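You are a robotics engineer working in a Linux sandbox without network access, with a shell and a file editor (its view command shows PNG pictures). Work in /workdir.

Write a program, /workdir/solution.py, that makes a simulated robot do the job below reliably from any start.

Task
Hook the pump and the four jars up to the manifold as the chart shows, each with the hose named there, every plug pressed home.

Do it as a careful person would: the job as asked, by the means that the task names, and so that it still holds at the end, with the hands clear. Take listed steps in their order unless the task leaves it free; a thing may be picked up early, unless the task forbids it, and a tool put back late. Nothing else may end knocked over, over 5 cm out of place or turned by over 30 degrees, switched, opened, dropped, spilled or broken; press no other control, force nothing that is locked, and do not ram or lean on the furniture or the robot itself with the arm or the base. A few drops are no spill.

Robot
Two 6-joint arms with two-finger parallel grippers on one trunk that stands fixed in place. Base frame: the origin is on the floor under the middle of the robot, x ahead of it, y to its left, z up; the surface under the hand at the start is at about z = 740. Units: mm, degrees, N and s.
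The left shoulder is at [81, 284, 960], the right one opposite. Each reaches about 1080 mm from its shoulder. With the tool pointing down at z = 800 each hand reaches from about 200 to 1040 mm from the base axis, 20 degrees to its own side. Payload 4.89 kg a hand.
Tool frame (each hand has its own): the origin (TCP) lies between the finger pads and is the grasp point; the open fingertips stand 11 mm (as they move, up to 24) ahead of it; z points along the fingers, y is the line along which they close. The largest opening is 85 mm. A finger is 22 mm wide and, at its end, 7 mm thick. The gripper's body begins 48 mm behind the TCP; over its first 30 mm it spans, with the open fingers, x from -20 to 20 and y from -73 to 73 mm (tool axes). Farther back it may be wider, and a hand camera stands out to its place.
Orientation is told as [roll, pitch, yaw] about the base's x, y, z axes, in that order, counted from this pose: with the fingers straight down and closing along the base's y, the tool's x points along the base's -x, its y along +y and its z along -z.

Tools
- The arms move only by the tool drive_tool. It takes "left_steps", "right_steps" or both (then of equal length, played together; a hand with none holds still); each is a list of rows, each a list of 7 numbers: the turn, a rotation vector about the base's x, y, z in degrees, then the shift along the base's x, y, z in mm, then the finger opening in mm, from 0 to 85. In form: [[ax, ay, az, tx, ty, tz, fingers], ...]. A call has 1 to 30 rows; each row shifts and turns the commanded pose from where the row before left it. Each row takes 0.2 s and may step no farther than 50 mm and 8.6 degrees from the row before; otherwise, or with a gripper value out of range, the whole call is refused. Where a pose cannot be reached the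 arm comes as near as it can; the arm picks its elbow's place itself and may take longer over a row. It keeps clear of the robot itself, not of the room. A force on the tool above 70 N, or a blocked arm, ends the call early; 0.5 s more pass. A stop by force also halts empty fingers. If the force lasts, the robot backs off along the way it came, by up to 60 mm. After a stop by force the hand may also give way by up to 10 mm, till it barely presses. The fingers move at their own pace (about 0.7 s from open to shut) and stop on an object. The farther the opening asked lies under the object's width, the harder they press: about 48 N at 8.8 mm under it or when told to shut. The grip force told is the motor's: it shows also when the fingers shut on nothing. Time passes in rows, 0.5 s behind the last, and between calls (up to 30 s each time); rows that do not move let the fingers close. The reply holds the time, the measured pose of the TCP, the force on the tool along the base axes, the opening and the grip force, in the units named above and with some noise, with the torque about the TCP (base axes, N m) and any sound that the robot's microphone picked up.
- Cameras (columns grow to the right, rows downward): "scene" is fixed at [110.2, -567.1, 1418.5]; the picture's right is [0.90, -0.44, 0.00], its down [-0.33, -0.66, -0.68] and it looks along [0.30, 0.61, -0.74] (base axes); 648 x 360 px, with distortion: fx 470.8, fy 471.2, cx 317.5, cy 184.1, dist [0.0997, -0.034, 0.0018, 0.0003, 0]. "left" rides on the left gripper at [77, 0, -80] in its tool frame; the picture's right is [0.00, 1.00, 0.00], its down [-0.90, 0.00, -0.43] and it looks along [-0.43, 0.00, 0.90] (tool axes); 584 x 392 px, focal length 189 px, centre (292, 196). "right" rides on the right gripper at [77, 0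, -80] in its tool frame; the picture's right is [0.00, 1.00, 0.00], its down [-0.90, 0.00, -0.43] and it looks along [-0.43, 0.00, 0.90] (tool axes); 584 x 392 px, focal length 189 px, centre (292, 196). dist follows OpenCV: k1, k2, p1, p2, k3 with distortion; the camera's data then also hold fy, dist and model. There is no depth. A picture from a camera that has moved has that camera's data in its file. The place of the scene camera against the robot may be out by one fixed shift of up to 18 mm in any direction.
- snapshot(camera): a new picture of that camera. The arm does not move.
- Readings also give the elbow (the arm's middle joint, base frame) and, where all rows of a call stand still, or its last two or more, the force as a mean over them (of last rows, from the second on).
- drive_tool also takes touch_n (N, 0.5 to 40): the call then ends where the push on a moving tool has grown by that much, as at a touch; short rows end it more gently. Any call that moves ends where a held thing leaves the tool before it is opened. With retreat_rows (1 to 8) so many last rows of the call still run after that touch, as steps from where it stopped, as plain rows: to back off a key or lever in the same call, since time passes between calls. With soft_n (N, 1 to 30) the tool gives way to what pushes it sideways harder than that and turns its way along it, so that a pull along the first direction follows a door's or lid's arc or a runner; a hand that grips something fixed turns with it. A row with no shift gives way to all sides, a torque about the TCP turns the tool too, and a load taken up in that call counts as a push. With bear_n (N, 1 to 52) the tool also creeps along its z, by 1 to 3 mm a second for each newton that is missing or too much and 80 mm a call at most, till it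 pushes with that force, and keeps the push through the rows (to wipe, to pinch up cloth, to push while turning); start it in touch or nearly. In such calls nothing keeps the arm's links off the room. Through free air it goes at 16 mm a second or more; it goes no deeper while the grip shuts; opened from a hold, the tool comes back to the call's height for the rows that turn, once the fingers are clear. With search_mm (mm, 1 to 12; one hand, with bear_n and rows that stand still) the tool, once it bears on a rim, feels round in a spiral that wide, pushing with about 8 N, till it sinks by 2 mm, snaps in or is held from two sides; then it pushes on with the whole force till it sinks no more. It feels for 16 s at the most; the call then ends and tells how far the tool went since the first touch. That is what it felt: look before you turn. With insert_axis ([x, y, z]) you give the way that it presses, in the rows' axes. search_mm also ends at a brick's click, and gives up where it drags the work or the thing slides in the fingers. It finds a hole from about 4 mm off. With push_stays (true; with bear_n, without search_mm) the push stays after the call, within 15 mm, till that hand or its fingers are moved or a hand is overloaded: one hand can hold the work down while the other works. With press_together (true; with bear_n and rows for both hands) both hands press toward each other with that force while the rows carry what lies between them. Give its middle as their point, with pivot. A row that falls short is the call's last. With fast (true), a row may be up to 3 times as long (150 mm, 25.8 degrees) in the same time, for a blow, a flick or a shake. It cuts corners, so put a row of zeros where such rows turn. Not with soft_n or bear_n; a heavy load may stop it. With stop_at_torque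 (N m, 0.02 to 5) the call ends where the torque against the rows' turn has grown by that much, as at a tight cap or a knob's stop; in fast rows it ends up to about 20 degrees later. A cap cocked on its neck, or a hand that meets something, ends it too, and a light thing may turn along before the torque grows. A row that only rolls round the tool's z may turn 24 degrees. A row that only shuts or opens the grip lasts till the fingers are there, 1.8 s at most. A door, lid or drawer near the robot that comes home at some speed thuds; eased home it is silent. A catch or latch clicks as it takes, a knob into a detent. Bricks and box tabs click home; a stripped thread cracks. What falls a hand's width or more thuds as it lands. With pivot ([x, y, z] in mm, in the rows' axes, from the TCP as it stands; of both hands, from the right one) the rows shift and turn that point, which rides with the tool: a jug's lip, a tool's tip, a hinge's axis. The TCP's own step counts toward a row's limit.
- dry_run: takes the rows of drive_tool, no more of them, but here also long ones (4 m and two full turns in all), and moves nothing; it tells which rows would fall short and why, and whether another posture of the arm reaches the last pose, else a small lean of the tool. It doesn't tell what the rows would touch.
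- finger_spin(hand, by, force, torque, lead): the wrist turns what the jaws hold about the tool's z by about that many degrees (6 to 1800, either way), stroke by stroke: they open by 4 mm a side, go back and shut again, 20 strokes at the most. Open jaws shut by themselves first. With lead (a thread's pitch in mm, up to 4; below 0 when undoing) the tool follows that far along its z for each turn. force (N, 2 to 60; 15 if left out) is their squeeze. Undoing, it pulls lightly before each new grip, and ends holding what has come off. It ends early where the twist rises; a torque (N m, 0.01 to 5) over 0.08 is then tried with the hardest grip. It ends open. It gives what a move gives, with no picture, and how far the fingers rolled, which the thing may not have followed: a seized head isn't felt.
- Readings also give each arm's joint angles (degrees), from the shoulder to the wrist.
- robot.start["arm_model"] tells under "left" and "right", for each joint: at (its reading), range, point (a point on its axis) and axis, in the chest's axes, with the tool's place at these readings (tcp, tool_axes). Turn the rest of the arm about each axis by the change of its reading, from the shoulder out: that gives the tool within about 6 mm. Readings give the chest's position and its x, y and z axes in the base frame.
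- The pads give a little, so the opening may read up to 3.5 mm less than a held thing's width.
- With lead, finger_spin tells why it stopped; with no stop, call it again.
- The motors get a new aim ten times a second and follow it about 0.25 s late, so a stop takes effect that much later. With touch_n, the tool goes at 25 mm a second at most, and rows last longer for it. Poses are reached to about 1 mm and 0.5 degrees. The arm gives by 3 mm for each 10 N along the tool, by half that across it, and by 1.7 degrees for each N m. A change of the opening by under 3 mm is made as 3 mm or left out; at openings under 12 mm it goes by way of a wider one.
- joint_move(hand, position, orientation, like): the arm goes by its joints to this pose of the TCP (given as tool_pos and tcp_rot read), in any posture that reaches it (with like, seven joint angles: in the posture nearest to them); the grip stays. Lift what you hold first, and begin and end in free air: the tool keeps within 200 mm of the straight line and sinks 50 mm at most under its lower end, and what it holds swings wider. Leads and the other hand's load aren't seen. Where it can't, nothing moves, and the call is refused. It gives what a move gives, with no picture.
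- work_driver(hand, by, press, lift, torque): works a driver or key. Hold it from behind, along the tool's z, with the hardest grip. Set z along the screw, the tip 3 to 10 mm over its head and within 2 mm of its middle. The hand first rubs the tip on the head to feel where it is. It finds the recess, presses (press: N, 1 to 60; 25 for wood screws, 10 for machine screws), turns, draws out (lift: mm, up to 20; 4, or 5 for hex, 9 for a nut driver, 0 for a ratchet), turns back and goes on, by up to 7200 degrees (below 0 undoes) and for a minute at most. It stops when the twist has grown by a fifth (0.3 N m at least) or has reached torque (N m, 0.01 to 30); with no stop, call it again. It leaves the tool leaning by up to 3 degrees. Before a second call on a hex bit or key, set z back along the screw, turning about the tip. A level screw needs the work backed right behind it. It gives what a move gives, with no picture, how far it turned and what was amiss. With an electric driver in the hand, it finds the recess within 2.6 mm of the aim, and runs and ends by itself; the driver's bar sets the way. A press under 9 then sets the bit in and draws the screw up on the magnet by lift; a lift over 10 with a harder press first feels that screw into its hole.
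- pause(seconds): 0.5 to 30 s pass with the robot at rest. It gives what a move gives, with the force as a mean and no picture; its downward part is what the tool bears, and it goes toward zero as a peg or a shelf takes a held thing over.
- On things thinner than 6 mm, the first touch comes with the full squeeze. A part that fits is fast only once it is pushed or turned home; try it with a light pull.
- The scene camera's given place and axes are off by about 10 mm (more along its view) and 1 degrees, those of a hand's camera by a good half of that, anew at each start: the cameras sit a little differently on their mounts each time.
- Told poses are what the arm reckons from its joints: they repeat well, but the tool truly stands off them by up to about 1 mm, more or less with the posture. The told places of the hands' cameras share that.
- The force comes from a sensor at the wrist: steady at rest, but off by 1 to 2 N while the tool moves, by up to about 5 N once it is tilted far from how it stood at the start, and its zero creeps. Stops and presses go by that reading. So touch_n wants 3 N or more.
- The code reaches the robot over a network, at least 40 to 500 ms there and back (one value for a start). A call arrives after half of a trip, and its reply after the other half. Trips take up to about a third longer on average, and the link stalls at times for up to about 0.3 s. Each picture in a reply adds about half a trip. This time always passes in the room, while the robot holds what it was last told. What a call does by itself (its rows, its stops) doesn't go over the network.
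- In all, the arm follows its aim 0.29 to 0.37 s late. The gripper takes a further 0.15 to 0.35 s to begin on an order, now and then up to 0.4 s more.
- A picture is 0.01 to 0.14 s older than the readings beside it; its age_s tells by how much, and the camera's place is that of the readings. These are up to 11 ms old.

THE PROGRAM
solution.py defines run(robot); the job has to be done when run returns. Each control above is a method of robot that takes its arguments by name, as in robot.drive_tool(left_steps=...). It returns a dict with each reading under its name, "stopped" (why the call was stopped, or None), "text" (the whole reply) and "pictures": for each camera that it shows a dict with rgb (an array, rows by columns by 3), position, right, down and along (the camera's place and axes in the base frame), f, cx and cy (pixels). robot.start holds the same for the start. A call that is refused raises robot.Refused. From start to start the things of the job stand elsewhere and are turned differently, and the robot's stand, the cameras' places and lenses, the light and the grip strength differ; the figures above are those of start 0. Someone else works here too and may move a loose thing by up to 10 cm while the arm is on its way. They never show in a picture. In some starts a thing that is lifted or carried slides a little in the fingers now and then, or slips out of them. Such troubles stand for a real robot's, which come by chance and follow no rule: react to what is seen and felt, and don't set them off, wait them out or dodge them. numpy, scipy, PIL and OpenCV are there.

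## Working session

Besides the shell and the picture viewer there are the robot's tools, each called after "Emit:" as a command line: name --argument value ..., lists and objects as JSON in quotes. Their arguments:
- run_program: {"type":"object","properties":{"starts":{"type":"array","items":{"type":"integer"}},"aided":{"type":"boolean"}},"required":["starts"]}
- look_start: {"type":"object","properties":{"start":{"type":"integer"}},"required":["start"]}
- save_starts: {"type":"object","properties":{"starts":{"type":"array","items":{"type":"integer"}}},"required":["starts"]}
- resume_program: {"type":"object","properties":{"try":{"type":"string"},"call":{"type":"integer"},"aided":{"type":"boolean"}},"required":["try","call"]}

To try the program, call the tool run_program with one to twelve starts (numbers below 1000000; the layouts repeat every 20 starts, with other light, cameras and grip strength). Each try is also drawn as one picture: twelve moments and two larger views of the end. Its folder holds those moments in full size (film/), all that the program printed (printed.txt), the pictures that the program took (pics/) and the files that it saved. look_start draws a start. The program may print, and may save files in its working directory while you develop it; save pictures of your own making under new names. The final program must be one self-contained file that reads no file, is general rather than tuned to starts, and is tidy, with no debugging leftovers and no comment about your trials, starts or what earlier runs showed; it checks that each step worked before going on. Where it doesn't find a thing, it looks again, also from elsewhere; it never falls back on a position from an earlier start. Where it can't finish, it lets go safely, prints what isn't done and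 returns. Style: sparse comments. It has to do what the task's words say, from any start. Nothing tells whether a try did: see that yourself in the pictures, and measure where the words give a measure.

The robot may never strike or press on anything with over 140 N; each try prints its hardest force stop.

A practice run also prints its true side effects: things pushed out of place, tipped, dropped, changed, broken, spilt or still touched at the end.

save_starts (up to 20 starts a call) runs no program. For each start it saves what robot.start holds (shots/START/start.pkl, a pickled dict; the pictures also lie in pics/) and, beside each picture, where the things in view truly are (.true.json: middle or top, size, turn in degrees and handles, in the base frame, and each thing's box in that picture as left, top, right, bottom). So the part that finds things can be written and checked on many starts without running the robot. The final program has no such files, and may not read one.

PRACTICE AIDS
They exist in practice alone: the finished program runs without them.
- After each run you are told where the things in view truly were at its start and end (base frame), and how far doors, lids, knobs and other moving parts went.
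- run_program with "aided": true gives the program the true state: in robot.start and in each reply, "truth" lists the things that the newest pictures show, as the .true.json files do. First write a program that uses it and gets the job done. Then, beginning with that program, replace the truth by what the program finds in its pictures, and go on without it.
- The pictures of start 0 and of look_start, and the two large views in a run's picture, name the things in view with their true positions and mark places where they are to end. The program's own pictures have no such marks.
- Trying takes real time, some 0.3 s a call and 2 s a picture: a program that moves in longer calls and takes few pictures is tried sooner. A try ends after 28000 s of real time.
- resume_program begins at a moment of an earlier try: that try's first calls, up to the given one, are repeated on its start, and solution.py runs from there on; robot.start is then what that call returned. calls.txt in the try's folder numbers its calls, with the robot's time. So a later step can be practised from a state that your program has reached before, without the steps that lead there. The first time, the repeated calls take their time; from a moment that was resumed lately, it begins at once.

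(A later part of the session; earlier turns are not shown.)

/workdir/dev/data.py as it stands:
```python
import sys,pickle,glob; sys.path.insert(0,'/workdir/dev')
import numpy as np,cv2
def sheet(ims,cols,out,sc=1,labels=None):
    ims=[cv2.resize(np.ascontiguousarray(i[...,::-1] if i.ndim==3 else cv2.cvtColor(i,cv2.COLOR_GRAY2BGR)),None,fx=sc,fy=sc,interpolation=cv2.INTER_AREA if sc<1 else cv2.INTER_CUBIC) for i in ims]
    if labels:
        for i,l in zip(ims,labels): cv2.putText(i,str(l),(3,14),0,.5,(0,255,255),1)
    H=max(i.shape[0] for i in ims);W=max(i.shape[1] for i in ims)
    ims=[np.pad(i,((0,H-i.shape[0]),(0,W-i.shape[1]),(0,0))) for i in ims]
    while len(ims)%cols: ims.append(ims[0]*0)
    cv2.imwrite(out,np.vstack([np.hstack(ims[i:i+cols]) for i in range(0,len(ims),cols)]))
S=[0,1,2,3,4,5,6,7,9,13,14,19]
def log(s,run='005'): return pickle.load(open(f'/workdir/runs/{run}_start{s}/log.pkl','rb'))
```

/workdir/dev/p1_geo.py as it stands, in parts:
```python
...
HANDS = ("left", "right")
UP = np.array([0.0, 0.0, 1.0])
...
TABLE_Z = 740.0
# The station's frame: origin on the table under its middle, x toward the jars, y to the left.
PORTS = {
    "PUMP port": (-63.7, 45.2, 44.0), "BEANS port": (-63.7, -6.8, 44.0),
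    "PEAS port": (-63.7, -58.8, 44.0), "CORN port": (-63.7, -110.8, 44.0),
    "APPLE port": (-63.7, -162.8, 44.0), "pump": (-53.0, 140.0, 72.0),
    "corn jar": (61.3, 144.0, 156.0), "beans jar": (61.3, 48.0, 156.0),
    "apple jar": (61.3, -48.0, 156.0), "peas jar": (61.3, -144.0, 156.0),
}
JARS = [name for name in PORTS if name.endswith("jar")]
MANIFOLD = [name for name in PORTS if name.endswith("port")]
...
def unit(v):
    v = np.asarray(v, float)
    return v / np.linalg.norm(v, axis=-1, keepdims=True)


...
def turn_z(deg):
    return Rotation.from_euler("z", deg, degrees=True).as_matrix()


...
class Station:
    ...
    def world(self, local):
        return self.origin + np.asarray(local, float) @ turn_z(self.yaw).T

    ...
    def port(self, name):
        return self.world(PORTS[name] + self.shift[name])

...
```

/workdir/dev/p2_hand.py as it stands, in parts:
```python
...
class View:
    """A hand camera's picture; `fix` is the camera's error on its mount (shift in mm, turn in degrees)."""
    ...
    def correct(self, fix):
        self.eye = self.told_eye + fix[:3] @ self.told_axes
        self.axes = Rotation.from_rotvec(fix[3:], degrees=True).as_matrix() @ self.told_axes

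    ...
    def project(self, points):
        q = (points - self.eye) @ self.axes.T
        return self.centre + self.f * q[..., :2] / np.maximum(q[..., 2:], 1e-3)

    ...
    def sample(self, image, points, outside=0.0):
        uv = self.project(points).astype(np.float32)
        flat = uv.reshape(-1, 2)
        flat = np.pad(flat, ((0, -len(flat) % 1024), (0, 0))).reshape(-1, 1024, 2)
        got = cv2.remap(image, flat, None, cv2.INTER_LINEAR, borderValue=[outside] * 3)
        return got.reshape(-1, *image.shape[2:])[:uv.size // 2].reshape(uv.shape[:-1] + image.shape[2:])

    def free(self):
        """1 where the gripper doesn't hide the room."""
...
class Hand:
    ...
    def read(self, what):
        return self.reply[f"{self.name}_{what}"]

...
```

View /tmp/a.png

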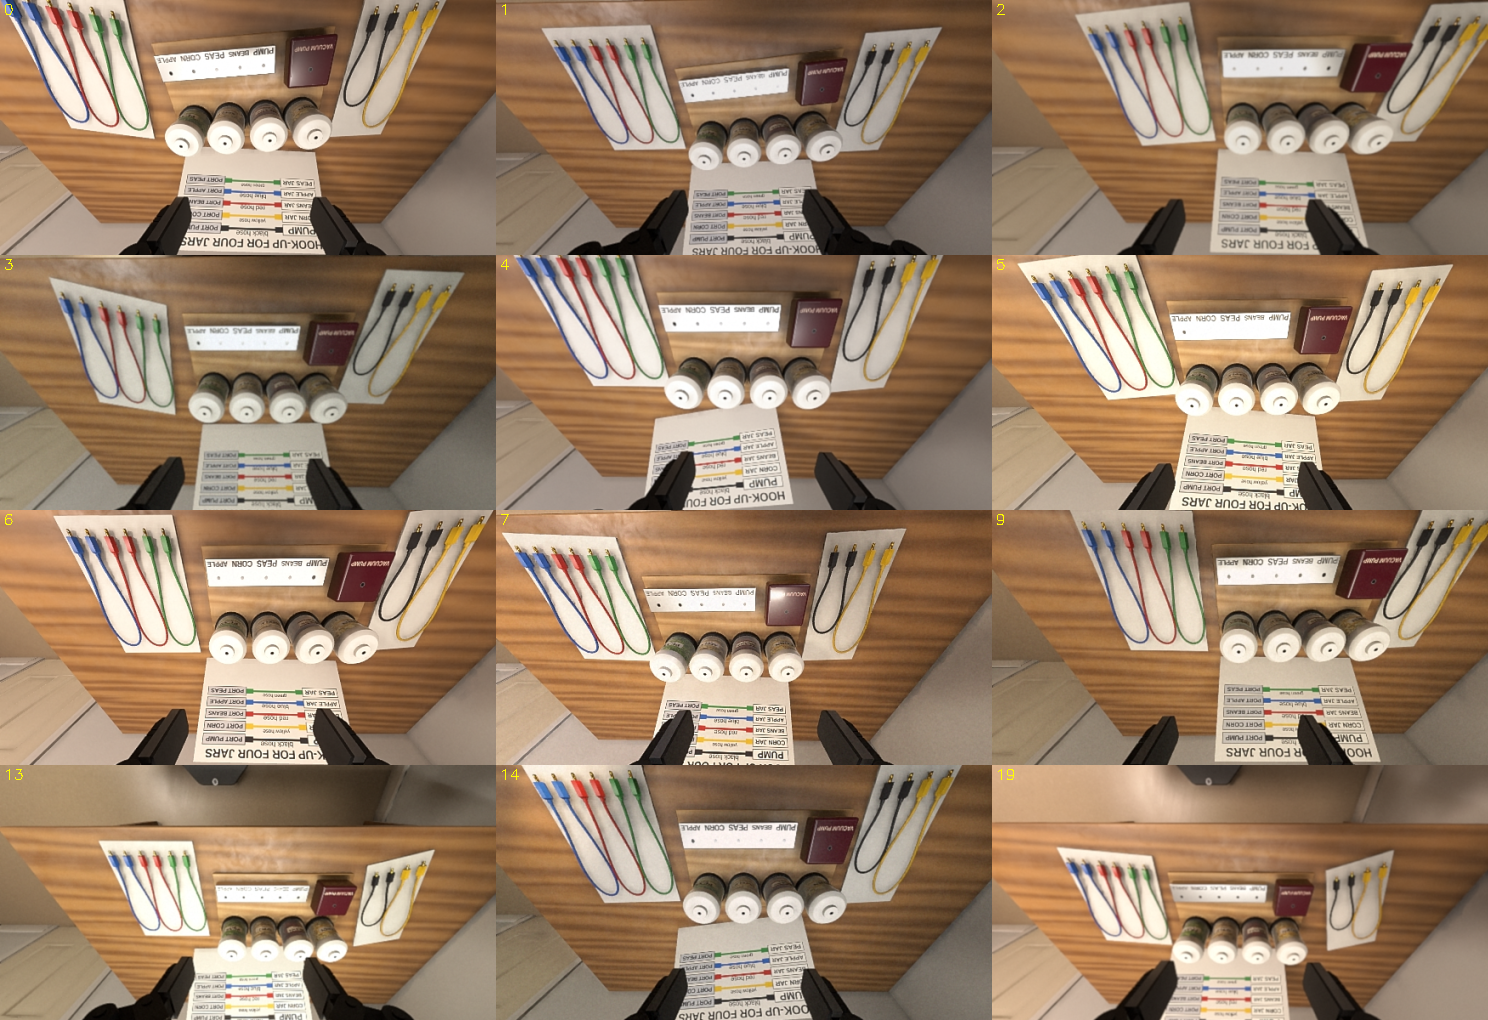

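View /tmp/b.png

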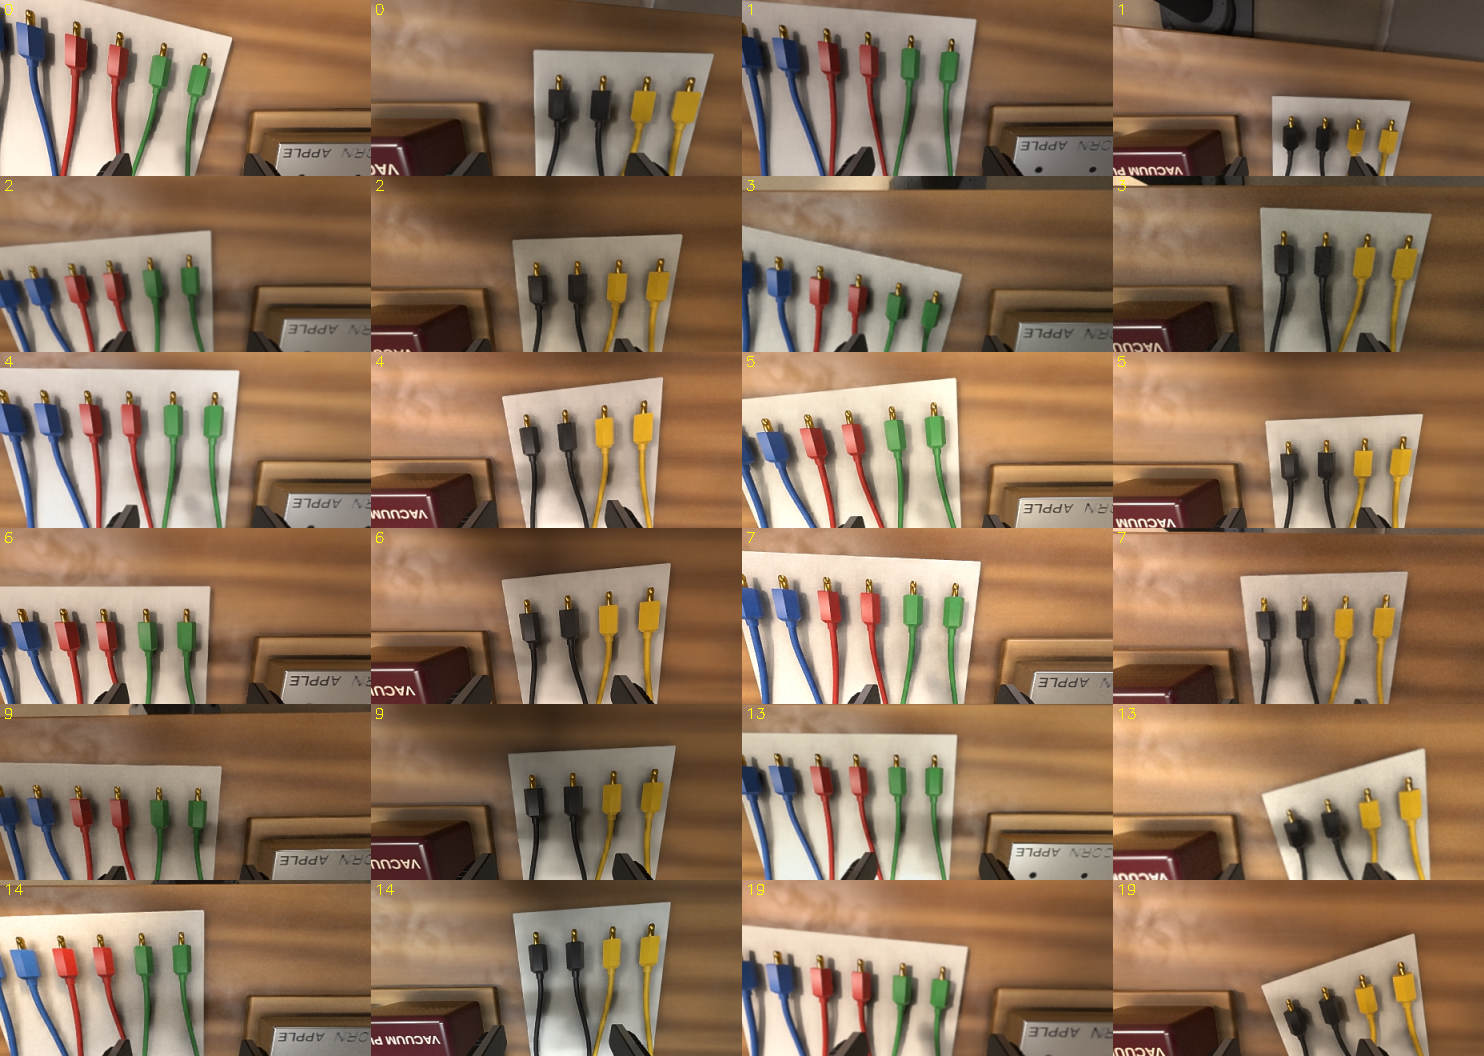

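```bash
cd /workdir; cat > dev/p3_station.py <<'EOF'


def level_grid(centre, half_x, half_y, cell):
    x, y = np.meshgrid(np.arange(-half_x, half_x + cell / 2, cell), np.arange(-half_y, half_y + cell / 2, cell),
                       indexing="ij")
    return np.asarray(centre, float) + np.stack([x, y, 0 * x], -1)


def hole_response(view, grid, cell):
    """How much darker than all sides round it a hole-sized spot is, over a level grid."""
    grey = view.sample(view.rgb.astype(np.float32).max(-1), grid)
    seen = view.sample(view.free(), grid) > 0.99
    spot = cv2.GaussianBlur(grey, (0, 0), 1.2 / cell)
    sides = [ndimage.shift(spot, 7.5 / cell * np.array([np.cos(a), np.sin(a)]), order=0, mode="nearest")
             for a in np.arange(8) * np.pi / 4]
    around = np.min(sides, 0)
    seen = ndimage.minimum_filter(seen, int(14 / cell) | 1, mode="nearest")
    return np.maximum(around - spot, 0) / (around + 25) * seen, grey


def find_hole(view, point, within):
    """The pixel of the hole that lies within so many mm of the point, or None."""
    cell = 0.5
    grid = level_grid(point, within + 9, within + 9, cell)
    response, grey = hole_response(view, grid, cell)
    response *= np.linalg.norm(grid - point, axis=-1) <= within
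    best = np.unravel_index(response.argmax(), response.shape)
    if response[best] < 0.15:
        return None
    middle = grid[best]
    for _ in range(3):
        away = np.linalg.norm(grid - middle, axis=-1)
        ground = np.median(grey[(away > 5.5) & (away < 8)])
        dark = (ground - grey) / max(ground - grey[away < 3].min(), 1)
        weight = np.clip(dark - 0.3, 0, 0.4) * (away < 5.5)
        if weight.sum() == 0:
            return None
        middle = (grid * weight[..., None]).sum((0, 1)) / weight.sum()
    return view.project(middle)


def spot_station(view):
    """A rough place of the station from one picture, and how well it fits (0 to 1)."""
    cell = 2.0
    middle = np.array([520.0, view.eye[1], TABLE_Z])
    maps = {}
    for group in (JARS, MANIFOLD):
        grid = level_grid(middle + PORTS[group[0]][2] * UP, 380, 520, cell)
        response = np.minimum(hole_response(view, grid, cell)[0] / 0.15, 1)
        rgb = cv2.blur(view.sample(view.rgb.astype(np.float32), grid), (9, 9))
        pale = np.clip((rgb.min(-1) / (rgb.max(-1) + 20) - 0.5) / 0.15, 0, 1)
        both = pale * (0.4 + 0.6 * cv2.GaussianBlur(ndimage.maximum_filter(response, 5), (0, 0), 1))
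        maps.update({name: both * (1.0 if group is JARS else 0.5) for name in group})
    r, g, b = np.moveaxis(view.sample(view.rgb.astype(np.float32), grid + (72 - 44) * UP) + 5, -1, 0)
    maps["pump"] = cv2.blur(((r > 1.6 * g) & (b > 0.85 * g)).astype(np.float32), (25, 25))
    best = (0.0, None)
    for yaw in np.arange(-45, 45.1, 1.5):
        total = 0
        for name, image in maps.items():
            dx, dy, _ = turn_z(yaw) @ PORTS[name] / cell
            total = total + cv2.warpAffine(image, np.array([[1, 0, -dy], [0, 1, -dx]]), image.shape[::-1])
        at = np.unravel_index(total.argmax(), total.shape)
        if total[at] / 7.5 > best[0]:
            best = (total[at] / 7.5, Station([*grid[at][:2], TABLE_Z], yaw))
    return best[::-1]


def sight_holes(view, station, names, slack):
    """Pixels of the named holes; with slack, the pattern may lie that many mm off as a whole."""
    shift = np.zeros(3)
    if slack:
        total = 0
        for name in names:
            grid = level_grid(station.port(name), slack + 9, slack + 9, 1.0)
            response = np.minimum(hole_response(view, grid, 1.0)[0], 0.35)
            total = total + cv2.GaussianBlur(ndimage.maximum_filter(response, 9), (0, 0), 2)
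        total = total[9:-9, 9:-9]
        shift[:2] = np.array(np.unravel_index(total.argmax(), total.shape)) - slack
    found = {name: find_hole(view, station.port(name) + shift, 8 if slack else 3) for name in names}
    return {name: pixel for name, pixel in found.items() if pixel is not None}


def survey(views, rough, names, fix=None):
    """Fits the station's place, and the camera's error unless given, to the holes in the views."""
    def build(x):
        station = Station(x[6:9], x[9])
        station.shift.update({name: np.append(x[10 + 2 * i:12 + 2 * i], 0) for i, name in enumerate(JARS)})
        for view in views:
            view.correct(x[:6])
        return station

    def misses(x):
        station = build(x)
        off = [(view.project(station.port(name)) - pixel) / 0.3 for view, name, pixel in sightings]
        return np.concatenate(off + [(x - prior) / spread])

    prior = np.concatenate([np.zeros(6) if fix is None else fix, rough.origin, [rough.yaw], np.zeros(8)])
    spread = np.array([12.0] * 3 + [1.5] * 3 + [60, 60, 5, 15] + [3.0] * 8)
    if fix is not None:
        spread[:6] *= 1e-3
    x = prior.copy()
    for slack in (32, 10, 0):
        station = build(x)
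        sightings = [(view, name, pixel) for view in views
                     for name, pixel in sight_holes(view, station, names, slack).items()]
        x = least_squares(misses, x, loss="soft_l1", f_scale=2.0, x_scale=spread).x
    off = np.linalg.norm(misses(x)[:2 * len(sightings)].reshape(-1, 2), axis=1) * 0.3
    return build(x), x[:6], [s for s, e in zip(sightings, off) if e < 0.8]
EOF
cat > dev/t_st.py <<'EOF'
from data import *
import time
exec(''.join(open(f'/workdir/dev/{p}.py').read() for p in ('p1_geo','p2_hand','p3_station')))
def V(l,fix=np.zeros(6)): return View(l['pic'],l['pose'],l['op'],fix)
OUT={}
for s in S:
    L=log(s); t=time.time(); st,q=spot_station(V(L[0]))
    T={x['name']:x for l in L for x in l['truth']}
    print(s,st.origin[:2],st.yaw,round(q,2),T['jar vacuum station']['centre'][:2],T['jar vacuum station']['yaw']+90,round(time.time()-t,1))
    for h in HANDS:
        t=time.time(); vs=[V(l) for l in L if l['tag']=='cal' and l['hand']==h]
        s2,fix,si=survey(vs,st,JARS+MANIFOLD); OUT[s,h]=fix
        e=[np.linalg.norm(v.project(s2.port(n))-p) for v,n,p in si]
        print('   ',h[0],s2.origin.round(1),round(s2.yaw,2),fix.round(1),len(si),len(vs),np.round(np.sqrt(np.mean(np.square(e))),2),np.round([s2.shift[j][:2] for j in JARS],1).ravel(),round(time.time()-t,1))
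pickle.dump(OUT,open('/tmp/fix.pkl','wb'))
EOF
cd dev; python3 t_st.py
```

```text
Traceback (most recent call last):
  File "/workdir/dev/t_st.py", line 9, in <module>
    print(s,st.origin[:2],st.yaw,round(q,2),T['jar vacuum station']['centre'][:2],T['jar vacuum station']['yaw']+90,round(time.time()-t,1))
                                            ~^^^^^^^^^^^^^^^^^^^^^^
KeyError: 'jar vacuum station'
```

```bash
cd /workdir/dev; sed -i "s/T\['jar vacuum station'\]\['centre'\]\[:2\],T\['jar vacuum station'\]\['yaw'\]+90/[(k[:4],v['centre'][:2],v['yaw']+90) for k,v in T.items() if 'station' in k]/" t_st.py; python3 t_st.py
```

```text
0 [434.  176.1] 4.5 0.87 [] 0.5
    l [438.4 171.7 740.4] 4.07 [-0.4  7.  22.7 -0.2 -0.2 -0. ] 35 5 0.18 [  0.4  -0.1 -16.6   1.2 -18.1  -0.7   0.3   0.4] 2.6
    r [438.6 172.6 741. ] 4.31 [-2.   1.5  3.9  0.2 -0.1  0.1] 43 5 0.12 [ 0.1 -0.   0.1  0.1  0.1  0.2  0.1  0.3] 2.4
1 [476.  221.9] 6.0 0.91 [] 0.4
    l [483.8 218.7 740.2] 5.08 [ -1.2  -2.7 -10.5  -0.3  -0.9  -0.1] 43 5 0.16 [-0.  -0.1 -0.1  0.1 -0.1  0.2 -0.1  0.2] 2.5
    r [484.3 218.6 740.5] 5.07 [ 0.2  4.8 -0.8  0.3  0.4 -0.5] 43 5 0.13 [-0.1  0.4 -0.1  0.3 -0.1  0.2 -0.1  0.2] 2.4
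2 [438. 332.] 0.0 0.98 [] 0.4
    l [442.4 324.7 740.3] 0.05 [ 3.6 -2.1 10.8 -0.1  0.1 -0.2] 41 5 0.1 [0.2 0.3 0.1 0.1 0.1 0.1 0.1 0.2] 2.4
    r [442.7 325.  741.7] -0.15 [-2.4  0.3  3.9  0.3  0.5 -0.3] 26 3 0.07 [ 0.3  0.5  0.2  0.2  0.1 -0.  -0.1 -0.1] 1.5
3 [478.  226.8] 0.0 0.88 [] 0.4
    l [476.2 223.7 740.6] 0.09 [ 1.   1.1  7.7 -0.2  0.   0.2] 42 5 0.17 [-0.   0.3 -0.   0.3 -0.   0.2 -0.   0.1] 2.4
    r [476.7 223.1 740. ] -0.04 [ 2.6 -1.6  6.5 -0.2  0.4  0.4] 43 5 0.15 [-0.1  0.2 -0.1  0.3  0.   0.3  0.1  0.2] 2.4
4 [438.  186.6] 0.0 0.88 [] 0.4
    l [442.6 174.5 740. ] 0.1 [ 5.3  5.7 -1.5 -0.3  0.1 -0.2] 41 5 0.13 [0.1 0.3 0.1 0.2 0.1 0.2 0.2 0.1] 2.4
    r [441.9 175.2 740.9] 0.04 [-7.1  1.9  4.   0.1  0.4  0.2] 42 5 0.11 [0.1 0.1 0.  0.2 0.1 0.2 0.1 0.3] 2.5
5 [454.  220.8] 0.0 0.8 [] 0.4
    l [450.5 223.6 740.1] -0.12 [-1.9 -0.4  1.8  0.1 -0.1 -0.3] 41 5 0.12 [ 0.1  0.2  0.1  0.2  0.   0.1 -0.1  0.2] 2.4
    r [450.4 223.4 741.3] -0.19 [ 3.7 -4.   7.2 -0.2  0.3 -0.8] 43 5 0.1 [0.1 0.1 0.1 0.2 0.1 0.3 0.1 0.3] 2.3
6 [438. 277.] 0.0 0.99 [] 0.4
    l [442.4 274.2 740. ] 0.31 [ 3.1 10.1 10.2  0.2 -0.3  0.3] 41 5 0.2 [0.1 0.4 0.1 0.3 0.1 0.3 0.3 0.4] 2.4
    r [442.3 274.1 739.4] 0.48 [-2.1  1.3 10.5 -0.2 -0.   0.2] 42 5 0.26 [0.1 0.3 0.2 0.5 0.3 0.6 0.4 0.3] 2.3
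7 [492.  137.2] 0.0 0.87 [] 0.4
    l [493.6 125.2 740.4] 0.12 [ 2.3 -8.9  3.6 -0.5 -0.2  0.2] 42 5 0.14 [-0.   0.1 -0.1  0.1 -0.   0.2 -0.1  0.2] 2.4
    r [493.1 124.9 741.6] -0.01 [-6.1  0.3  8.1  0.   0.9 -0.2] 42 5 0.11 [ 0.1  0.2  0.   0.  -0.1 -0.  -0.2  0.1] 2.4
9 [432.  320.3] 1.5 0.99 [('jar ', [430.0, 323.0], 0.0)] 0.4
    l [430.  324.  740.1] 0.09 [ 2.6  4.5  7.1  0.5  0.2 -0.1] 42 5 0.22 [ 0.4  0.   0.2 -0.1  0.2 -0.1  0.1  0. ] 2.4
    r [430.1 323.1 740.6] 0.45 [ 2.2 -2.8  4.1 -0.2 -0.  -0.5] 26 3 0.17 [-0.5 -0.1 -0.2  0.4 -0.   0.6  0.2  0.5] 1.5
13 [588.  274.7] 0.0 0.98 [] 0.4
    l [592.6 274.5 740.5] 0.2 [-2.8 -1.   8.3  0.2  0.1 -0.2] 42 5 0.15 [0.1 0.3 0.1 0.3 0.1 0.2 0.1 0.1] 2.4
    r [593.2 274.1 740.7] -0.06 [-0.4  2.9 -7.8  0.2  0.2  0.2] 27 3 0.06 [-0.1  0.1 -0.1  0.2 -0.   0.3 -0.   0.3] 1.5
14 [450.  226.8] 0.0 0.93 [] 0.5
    l [442.1 225.1 740.4] -0.08 [ 0.8  6.8 -7.3  0.1  0.3 -0.5] 42 5 0.12 [ 0.1  0.1  0.2  0.1  0.1  0.1 -0.   0.2] 2.6
    r [442.6 224.9 740.2] -0.15 [ 0.3 -3.1 -1.6 -0.7  0.2  0.1] 44 5 0.09 [ 0.2  0.3  0.1  0.2  0.   0.1 -0.   0.1] 2.5
19 [592.  178.6] -1.5 0.97 [('jar ', [592.0, 175.0], 0.0)] 0.4
    l [591.9 175.1 739.9] 0.14 [-0.1  0.   6.7 -0.5 -0.3  0.2] 43 5 0.14 [0.3 0.2 0.3 0.1 0.2 0.1 0.1 0.1] 2.4
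    r [592.2 174.7 740.2] -0.04 [ 1.1  3.7 10.4 -0.5  0.7  0.6] 43 5 0.15 [-0.  -0.  -0.   0.3  0.   0.3  0.   0.2] 2.5
```

```bash
cd /workdir/dev; python3 - <<'EOF'
import re
s=open('p1_geo.py').read()
a=s.index('PORTS = {'); b=s.index('JARS = ')
s=s[:a]+'''PORTS = {
    "PUMP port": (-64.0, 45.0, 44.0), "BEANS port": (-64.0, -7.0, 44.0), "PEAS port": (-64.0, -59.0, 44.0),
    "CORN port": (-64.0, -111.0, 44.0), "APPLE port": (-64.0, -163.0, 44.0), "pump": (-53.2, 140.0, 72.0),
    "corn jar": (61.1, 144.0, 156.0), "beans jar": (61.1, 48.0, 156.0),
    "apple jar": (61.1, -48.0, 156.0), "peas jar": (61.1, -144.0, 156.0),
}
'''+s[b:]
open('p1_geo.py','w').write(s)
s=open('p3_station.py').read()
a=s.index('    prior = np.concatenate')
s=s[:a]+'''    prior = np.concatenate([np.zeros(6) if fix is None else fix, rough.origin, [rough.yaw], np.zeros(8)])
    spread = np.array([12.0] * 3 + [1.5] * 3 + [60, 60, 3, 15] + [0.01] * 8)
    if fix is not None:
        spread[:6] *= 1e-3
    x = prior.copy()
    for slack in (36, 16, 8, 0):
        station = build(x)
        sightings = [(view, name, pixel) for view in views
                     for name, pixel in sight_holes(view, station, names, slack).items()]
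        if not slack:
            spread[10:] = 1.0
        for loss, scale in (("soft_l1", 3.0), ("cauchy", 2.0)):
            x = least_squares(misses, x, loss=loss, f_scale=scale, x_scale=spread).x
    off = np.linalg.norm(misses(x)[:2 * len(sightings)].reshape(-1, 2), axis=1) * 0.3
    return build(x), x[:6], [s for s, e in zip(sightings, off) if e < 0.8]
'''
open('p3_station.py','w').write(s)
EOF
cat > t_st2.py <<'EOF'
from data import *
import time
exec(''.join(open(f'/workdir/dev/{p}.py').read() for p in ('p1_geo','p2_hand','p3_station')))
def V(l,fix=np.zeros(6)): return View(l['pic'],l['pose'],l['op'],fix)
OUT={}; rng=np.random.default_rng(0)
for s in S:
    L=log(s); st,q=spot_station(V(L[0])); o=[]
    for h in HANDS:
        vs=[V(l) for l in L if l['tag']=='cal' and l['hand']==h]
        s2,fix,si=survey(vs,st,JARS+MANIFOLD); OUT[s,h]=fix,s2.origin,s2.yaw
        d=unit(rng.normal(size=3)*[1,1,2])*27-fix[:3]
        for v in vs: v.told_eye=v.told_eye-d@v.told_axes
        s3,f3,si3=survey(vs,st,JARS+MANIFOLD)
        o.append(f"{h[0]} {s2.origin.round(1)} {fix[:3].round(1)} n{len(si)} sh{np.abs([s2.shift[j] for j in JARS]).max():.1f} | n{len(si3)} {np.abs(f3[:3]-d-fix[:3]).max():.1f}")
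    print(s,*o)
pickle.dump(OUT,open('/tmp/fix.pkl','wb'))
EOF
python3 t_st2.py
```

```text
0 l [438.7 171.9 740.3] [-0.6  6.3 22.8] n43 sh0.1 | n43 0.0 r [438.8 172.8 741. ] [-2.   1.5  3.9] n43 sh0.2 | n43 0.0
1 l [484.1 218.9 740.1] [ -1.2  -2.7 -10.6] n43 sh0.2 | n43 0.0 r [484.6 218.9 740.5] [ 0.2  4.8 -0.8] n43 sh0.2 | n43 0.0
2 l [442.7 324.9 740.4] [ 3.6 -2.1 10.8] n41 sh0.1 | n40 0.0 r [443.  325.2 741.7] [-2.3  0.4  4.1] n26 sh0.2 | n26 0.1
3 l [476.5 223.9 740.6] [1.  1.1 7.7] n42 sh0.1 | n42 0.0 r [476.9 223.3 740. ] [ 2.6 -1.6  6.5] n43 sh0.2 | n43 0.0
4 l [442.9 174.7 740. ] [ 5.3  5.7 -1.5] n41 sh0.1 | n41 0.0 r [442.2 175.3 740.9] [-7.2  1.9  4. ] n42 sh0.1 | n42 0.0
5 l [450.8 223.8 740.1] [-1.8 -0.4  1.7] n41 sh0.1 | n41 0.0 r [450.7 223.6 741.3] [ 3.7 -4.   7.2] n43 sh0.1 | n43 0.0
6 l [442.7 274.4 740. ] [ 3.1 10.1 10.2] n41 sh0.2 | n41 0.0 r [442.6 274.3 739.5] [-2.1  1.4 10.5] n42 sh0.4 | n42 0.0
7 l [493.9 125.4 740.4] [ 2.3 -8.9  3.5] n42 sh0.2 | n42 0.0 r [493.4 125.1 741.6] [-6.1  0.3  8. ] n42 sh0.2 | n42 0.0
9 l [430.4 324.2 740.1] [2.6 4.5 7.1] n42 sh0.3 | n42 0.0 r [430.3 323.3 740.6] [ 2.  -2.8  3.9] n26 sh0.3 | n26 0.1
13 l [592.9 274.7 740.5] [-2.8 -1.   8.3] n42 sh0.1 | n42 0.0 r [593.5 274.3 740.7] [-0.5  2.9 -7.8] n27 sh0.1 | n27 0.1
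14 l [442.4 225.3 740.4] [ 0.8  6.8 -7.3] n42 sh0.1 | n42 0.0 r [442.9 225.1 740.2] [ 0.3 -3.1 -1.5] n44 sh0.1 | n12 24.7
19 l [592.2 175.3 739.9] [-0.1  0.   6.7] n43 sh0.2 | n43 0.0 r [592.5 174.9 740.2] [ 1.1  3.7 10.4] n43 sh0.2 | n43 0.0
```

```bash
cd /workdir/dev; cat > t_col.py <<'EOF'
from data import *
exec(''.join(open(f'/workdir/dev/{p}.py').read() for p in ('p1_geo','p2_hand','p3_station')))
FIX=pickle.load(open('/tmp/fix.pkl','rb'))
rng=np.random.default_rng(0)
C={}
for s in S:
    for l in log(s):
        if l['tag']!='mat': continue
        fix,o,yaw=FIX[s,l['hand']]; v=View(l['pic'],l['pose'],l['op'],fix); st=Station(o,yaw)
        im=cv2.GaussianBlur(v.rgb.astype(np.float32),(0,0),.6); fr=v.free()
        def add(k,P):
            ok=v.sample(fr,P)>.99; C.setdefault((k,s,l['hand']),[]).append(v.sample(im,P)[ok])
        for t in l['truth']:
            if 'plug' in t['name'] and 'box' in t:
                add(t['name'].split()[0],np.array(t['centre'])+[7,0,0]+rng.uniform(-1,1,(60,3))*[5,4,0])
        add('wood',st.world(rng.uniform([-195,-200,0],[-135,200,0],(300,3))))
        add('board',st.world(rng.uniform([-118,-190,14],[-108,50,14],(60,3))))
        add('pump',st.world(rng.uniform([-70,110,72],[-30,170,72],(60,3))))
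        for t in l['truth']:
            if t['name'] in('red hose','yellow hose') and 'box' in t: add('mat',np.array(t['centre'])+rng.uniform(-1,1,(60,3))*[30,8,0])
C={k:np.concatenate(v) for k,v in C.items()}
col=dict(red=(255,0,0),green=(0,200,0),blue=(0,0,255),yellow=(220,200,0),black=(0,0,0),wood=(160,90,30),board=(255,150,150),pump=(160,0,160),mat=(0,220,220))
A=np.full((700,1500,3),255,np.uint8)
for (k,s,h),c in C.items():
    if not len(c): continue
    hsv=cv2.cvtColor(c[None]/255,cv2.COLOR_RGB2HSV)[0]
    for H,Sa,Va in hsv[::2]:
        hh=(H+60)%360
        cv2.circle(A,(int(hh*3) if hh<135 else int(405+(hh-135)*1.5),int(690-Sa*680)),1,col[k],-1)
        cv2.circle(A,(int(780+Va*700),int(690-Sa*680)),1,col[k],-1)
for H in range(-60,80,15): cv2.putText(A,str(H),((H+60)*3,698),0,.4,(0,0,0))
cv2.imwrite('/tmp/a.png',A[...,::-1])
for s in S:
    o=[]
    for k,h in (('mat','left'),('yellow','left'),('black','left'),('wood','left'),('mat','right'),('red','right'),('wood','right')):
        o.append(k[0]+str(np.median(C[k,s,h],0).round().astype(int)))
    print(s,*o)
EOF
python3 t_col.py
```

```text
Traceback (most recent call last):
  File "/workdir/dev/t_col.py", line 36, in <module>
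    o.append(k[0]+str(np.median(C[k,s,h],0).round().astype(int)))
                                ~^^^^^^^
KeyError: ('mat', 0, 'left')
```

View /tmp/a.png

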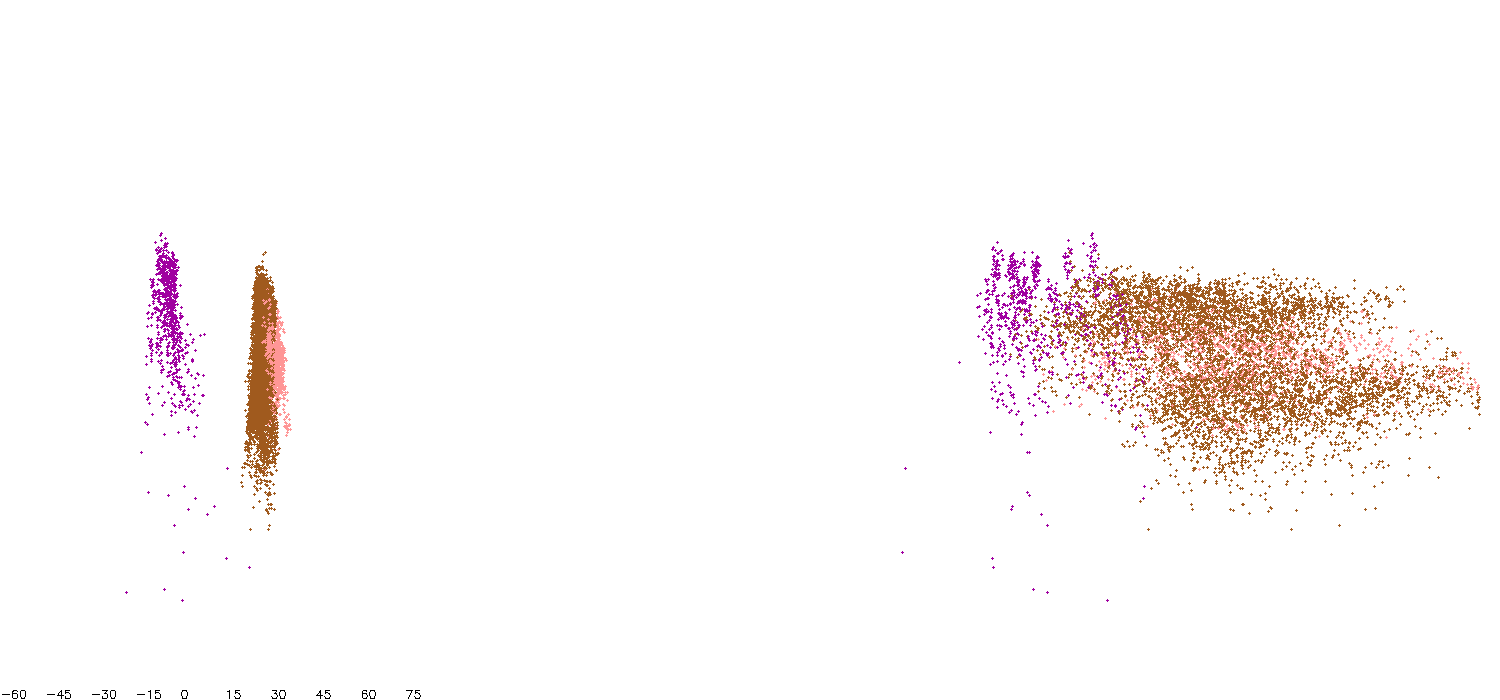

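```bash
cd /workdir/dev; sed -i "s/ and 'box' in t:/ and np.linalg.norm(np.array(t['centre'])-v.eye)<380:/" t_col.py; python3 t_col.py
```

```text
0 m[219 210 197] y[176 138  36] b[48 46 45] w[167 132 102] m[255 255 254] r[228  76  65] w[175 121  79]
1 m[204 193 183] y[173 132  35] b[59 56 56] w[153 115  87] m[226 215 206] r[178  61  55] w[134  95  64]
2 m[223 205 179] y[170 126  26] b[48 43 39] w[159 118  83] m[210 198 182] r[150  58  52] w[135  95  61]
3 m[200 195 175] y[156 122  26] b[38 36 34] w[162 129  97] m[203 198 184] r[151  57  51] w[110  80  52]
4 m[254 241 226] y[223 166  37] b[61 55 52] w[198 148 113] m[239 235 230] r[214  80  73] w[167 121  81]
5 m[255 255 238] y[240 188  49] b[80 73 69] w[221 168 124] m[254 254 239] r[229  87  73] w[196 139  86]
6 m[237 217 196] y[192 142  29] b[55 48 44] w[184 139 105] m[235 225 210] r[197  75  65] w[145 100  63]
7 m[224 205 184] y[203 149  31] b[49 44 42] w[184 135 100] m[253 250 233] r[218  77  66] w[168 117  76]
9 m[211 203 186] y[149 115  30] b[55 53 51] w[149 115  85] m[202 187 167] r[143  58  50] w[129  89  56]
13 m[251 246 229] y[228 180  55] b[91 84 79] w[219 169 124] m[238 234 226] r[207  77  66] w[177 129  81]
14 m[225 226 219] y[171 142  33] b[40 41 41] w[158 130 102] m[221 211 199] r[217  74  64] w[136  98  66]
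19 m[230 207 184] y[220 160  42] b[74 67 62] w[182 135 100] m[247 235 217] r[208  75  65] w[138  93  59]
```

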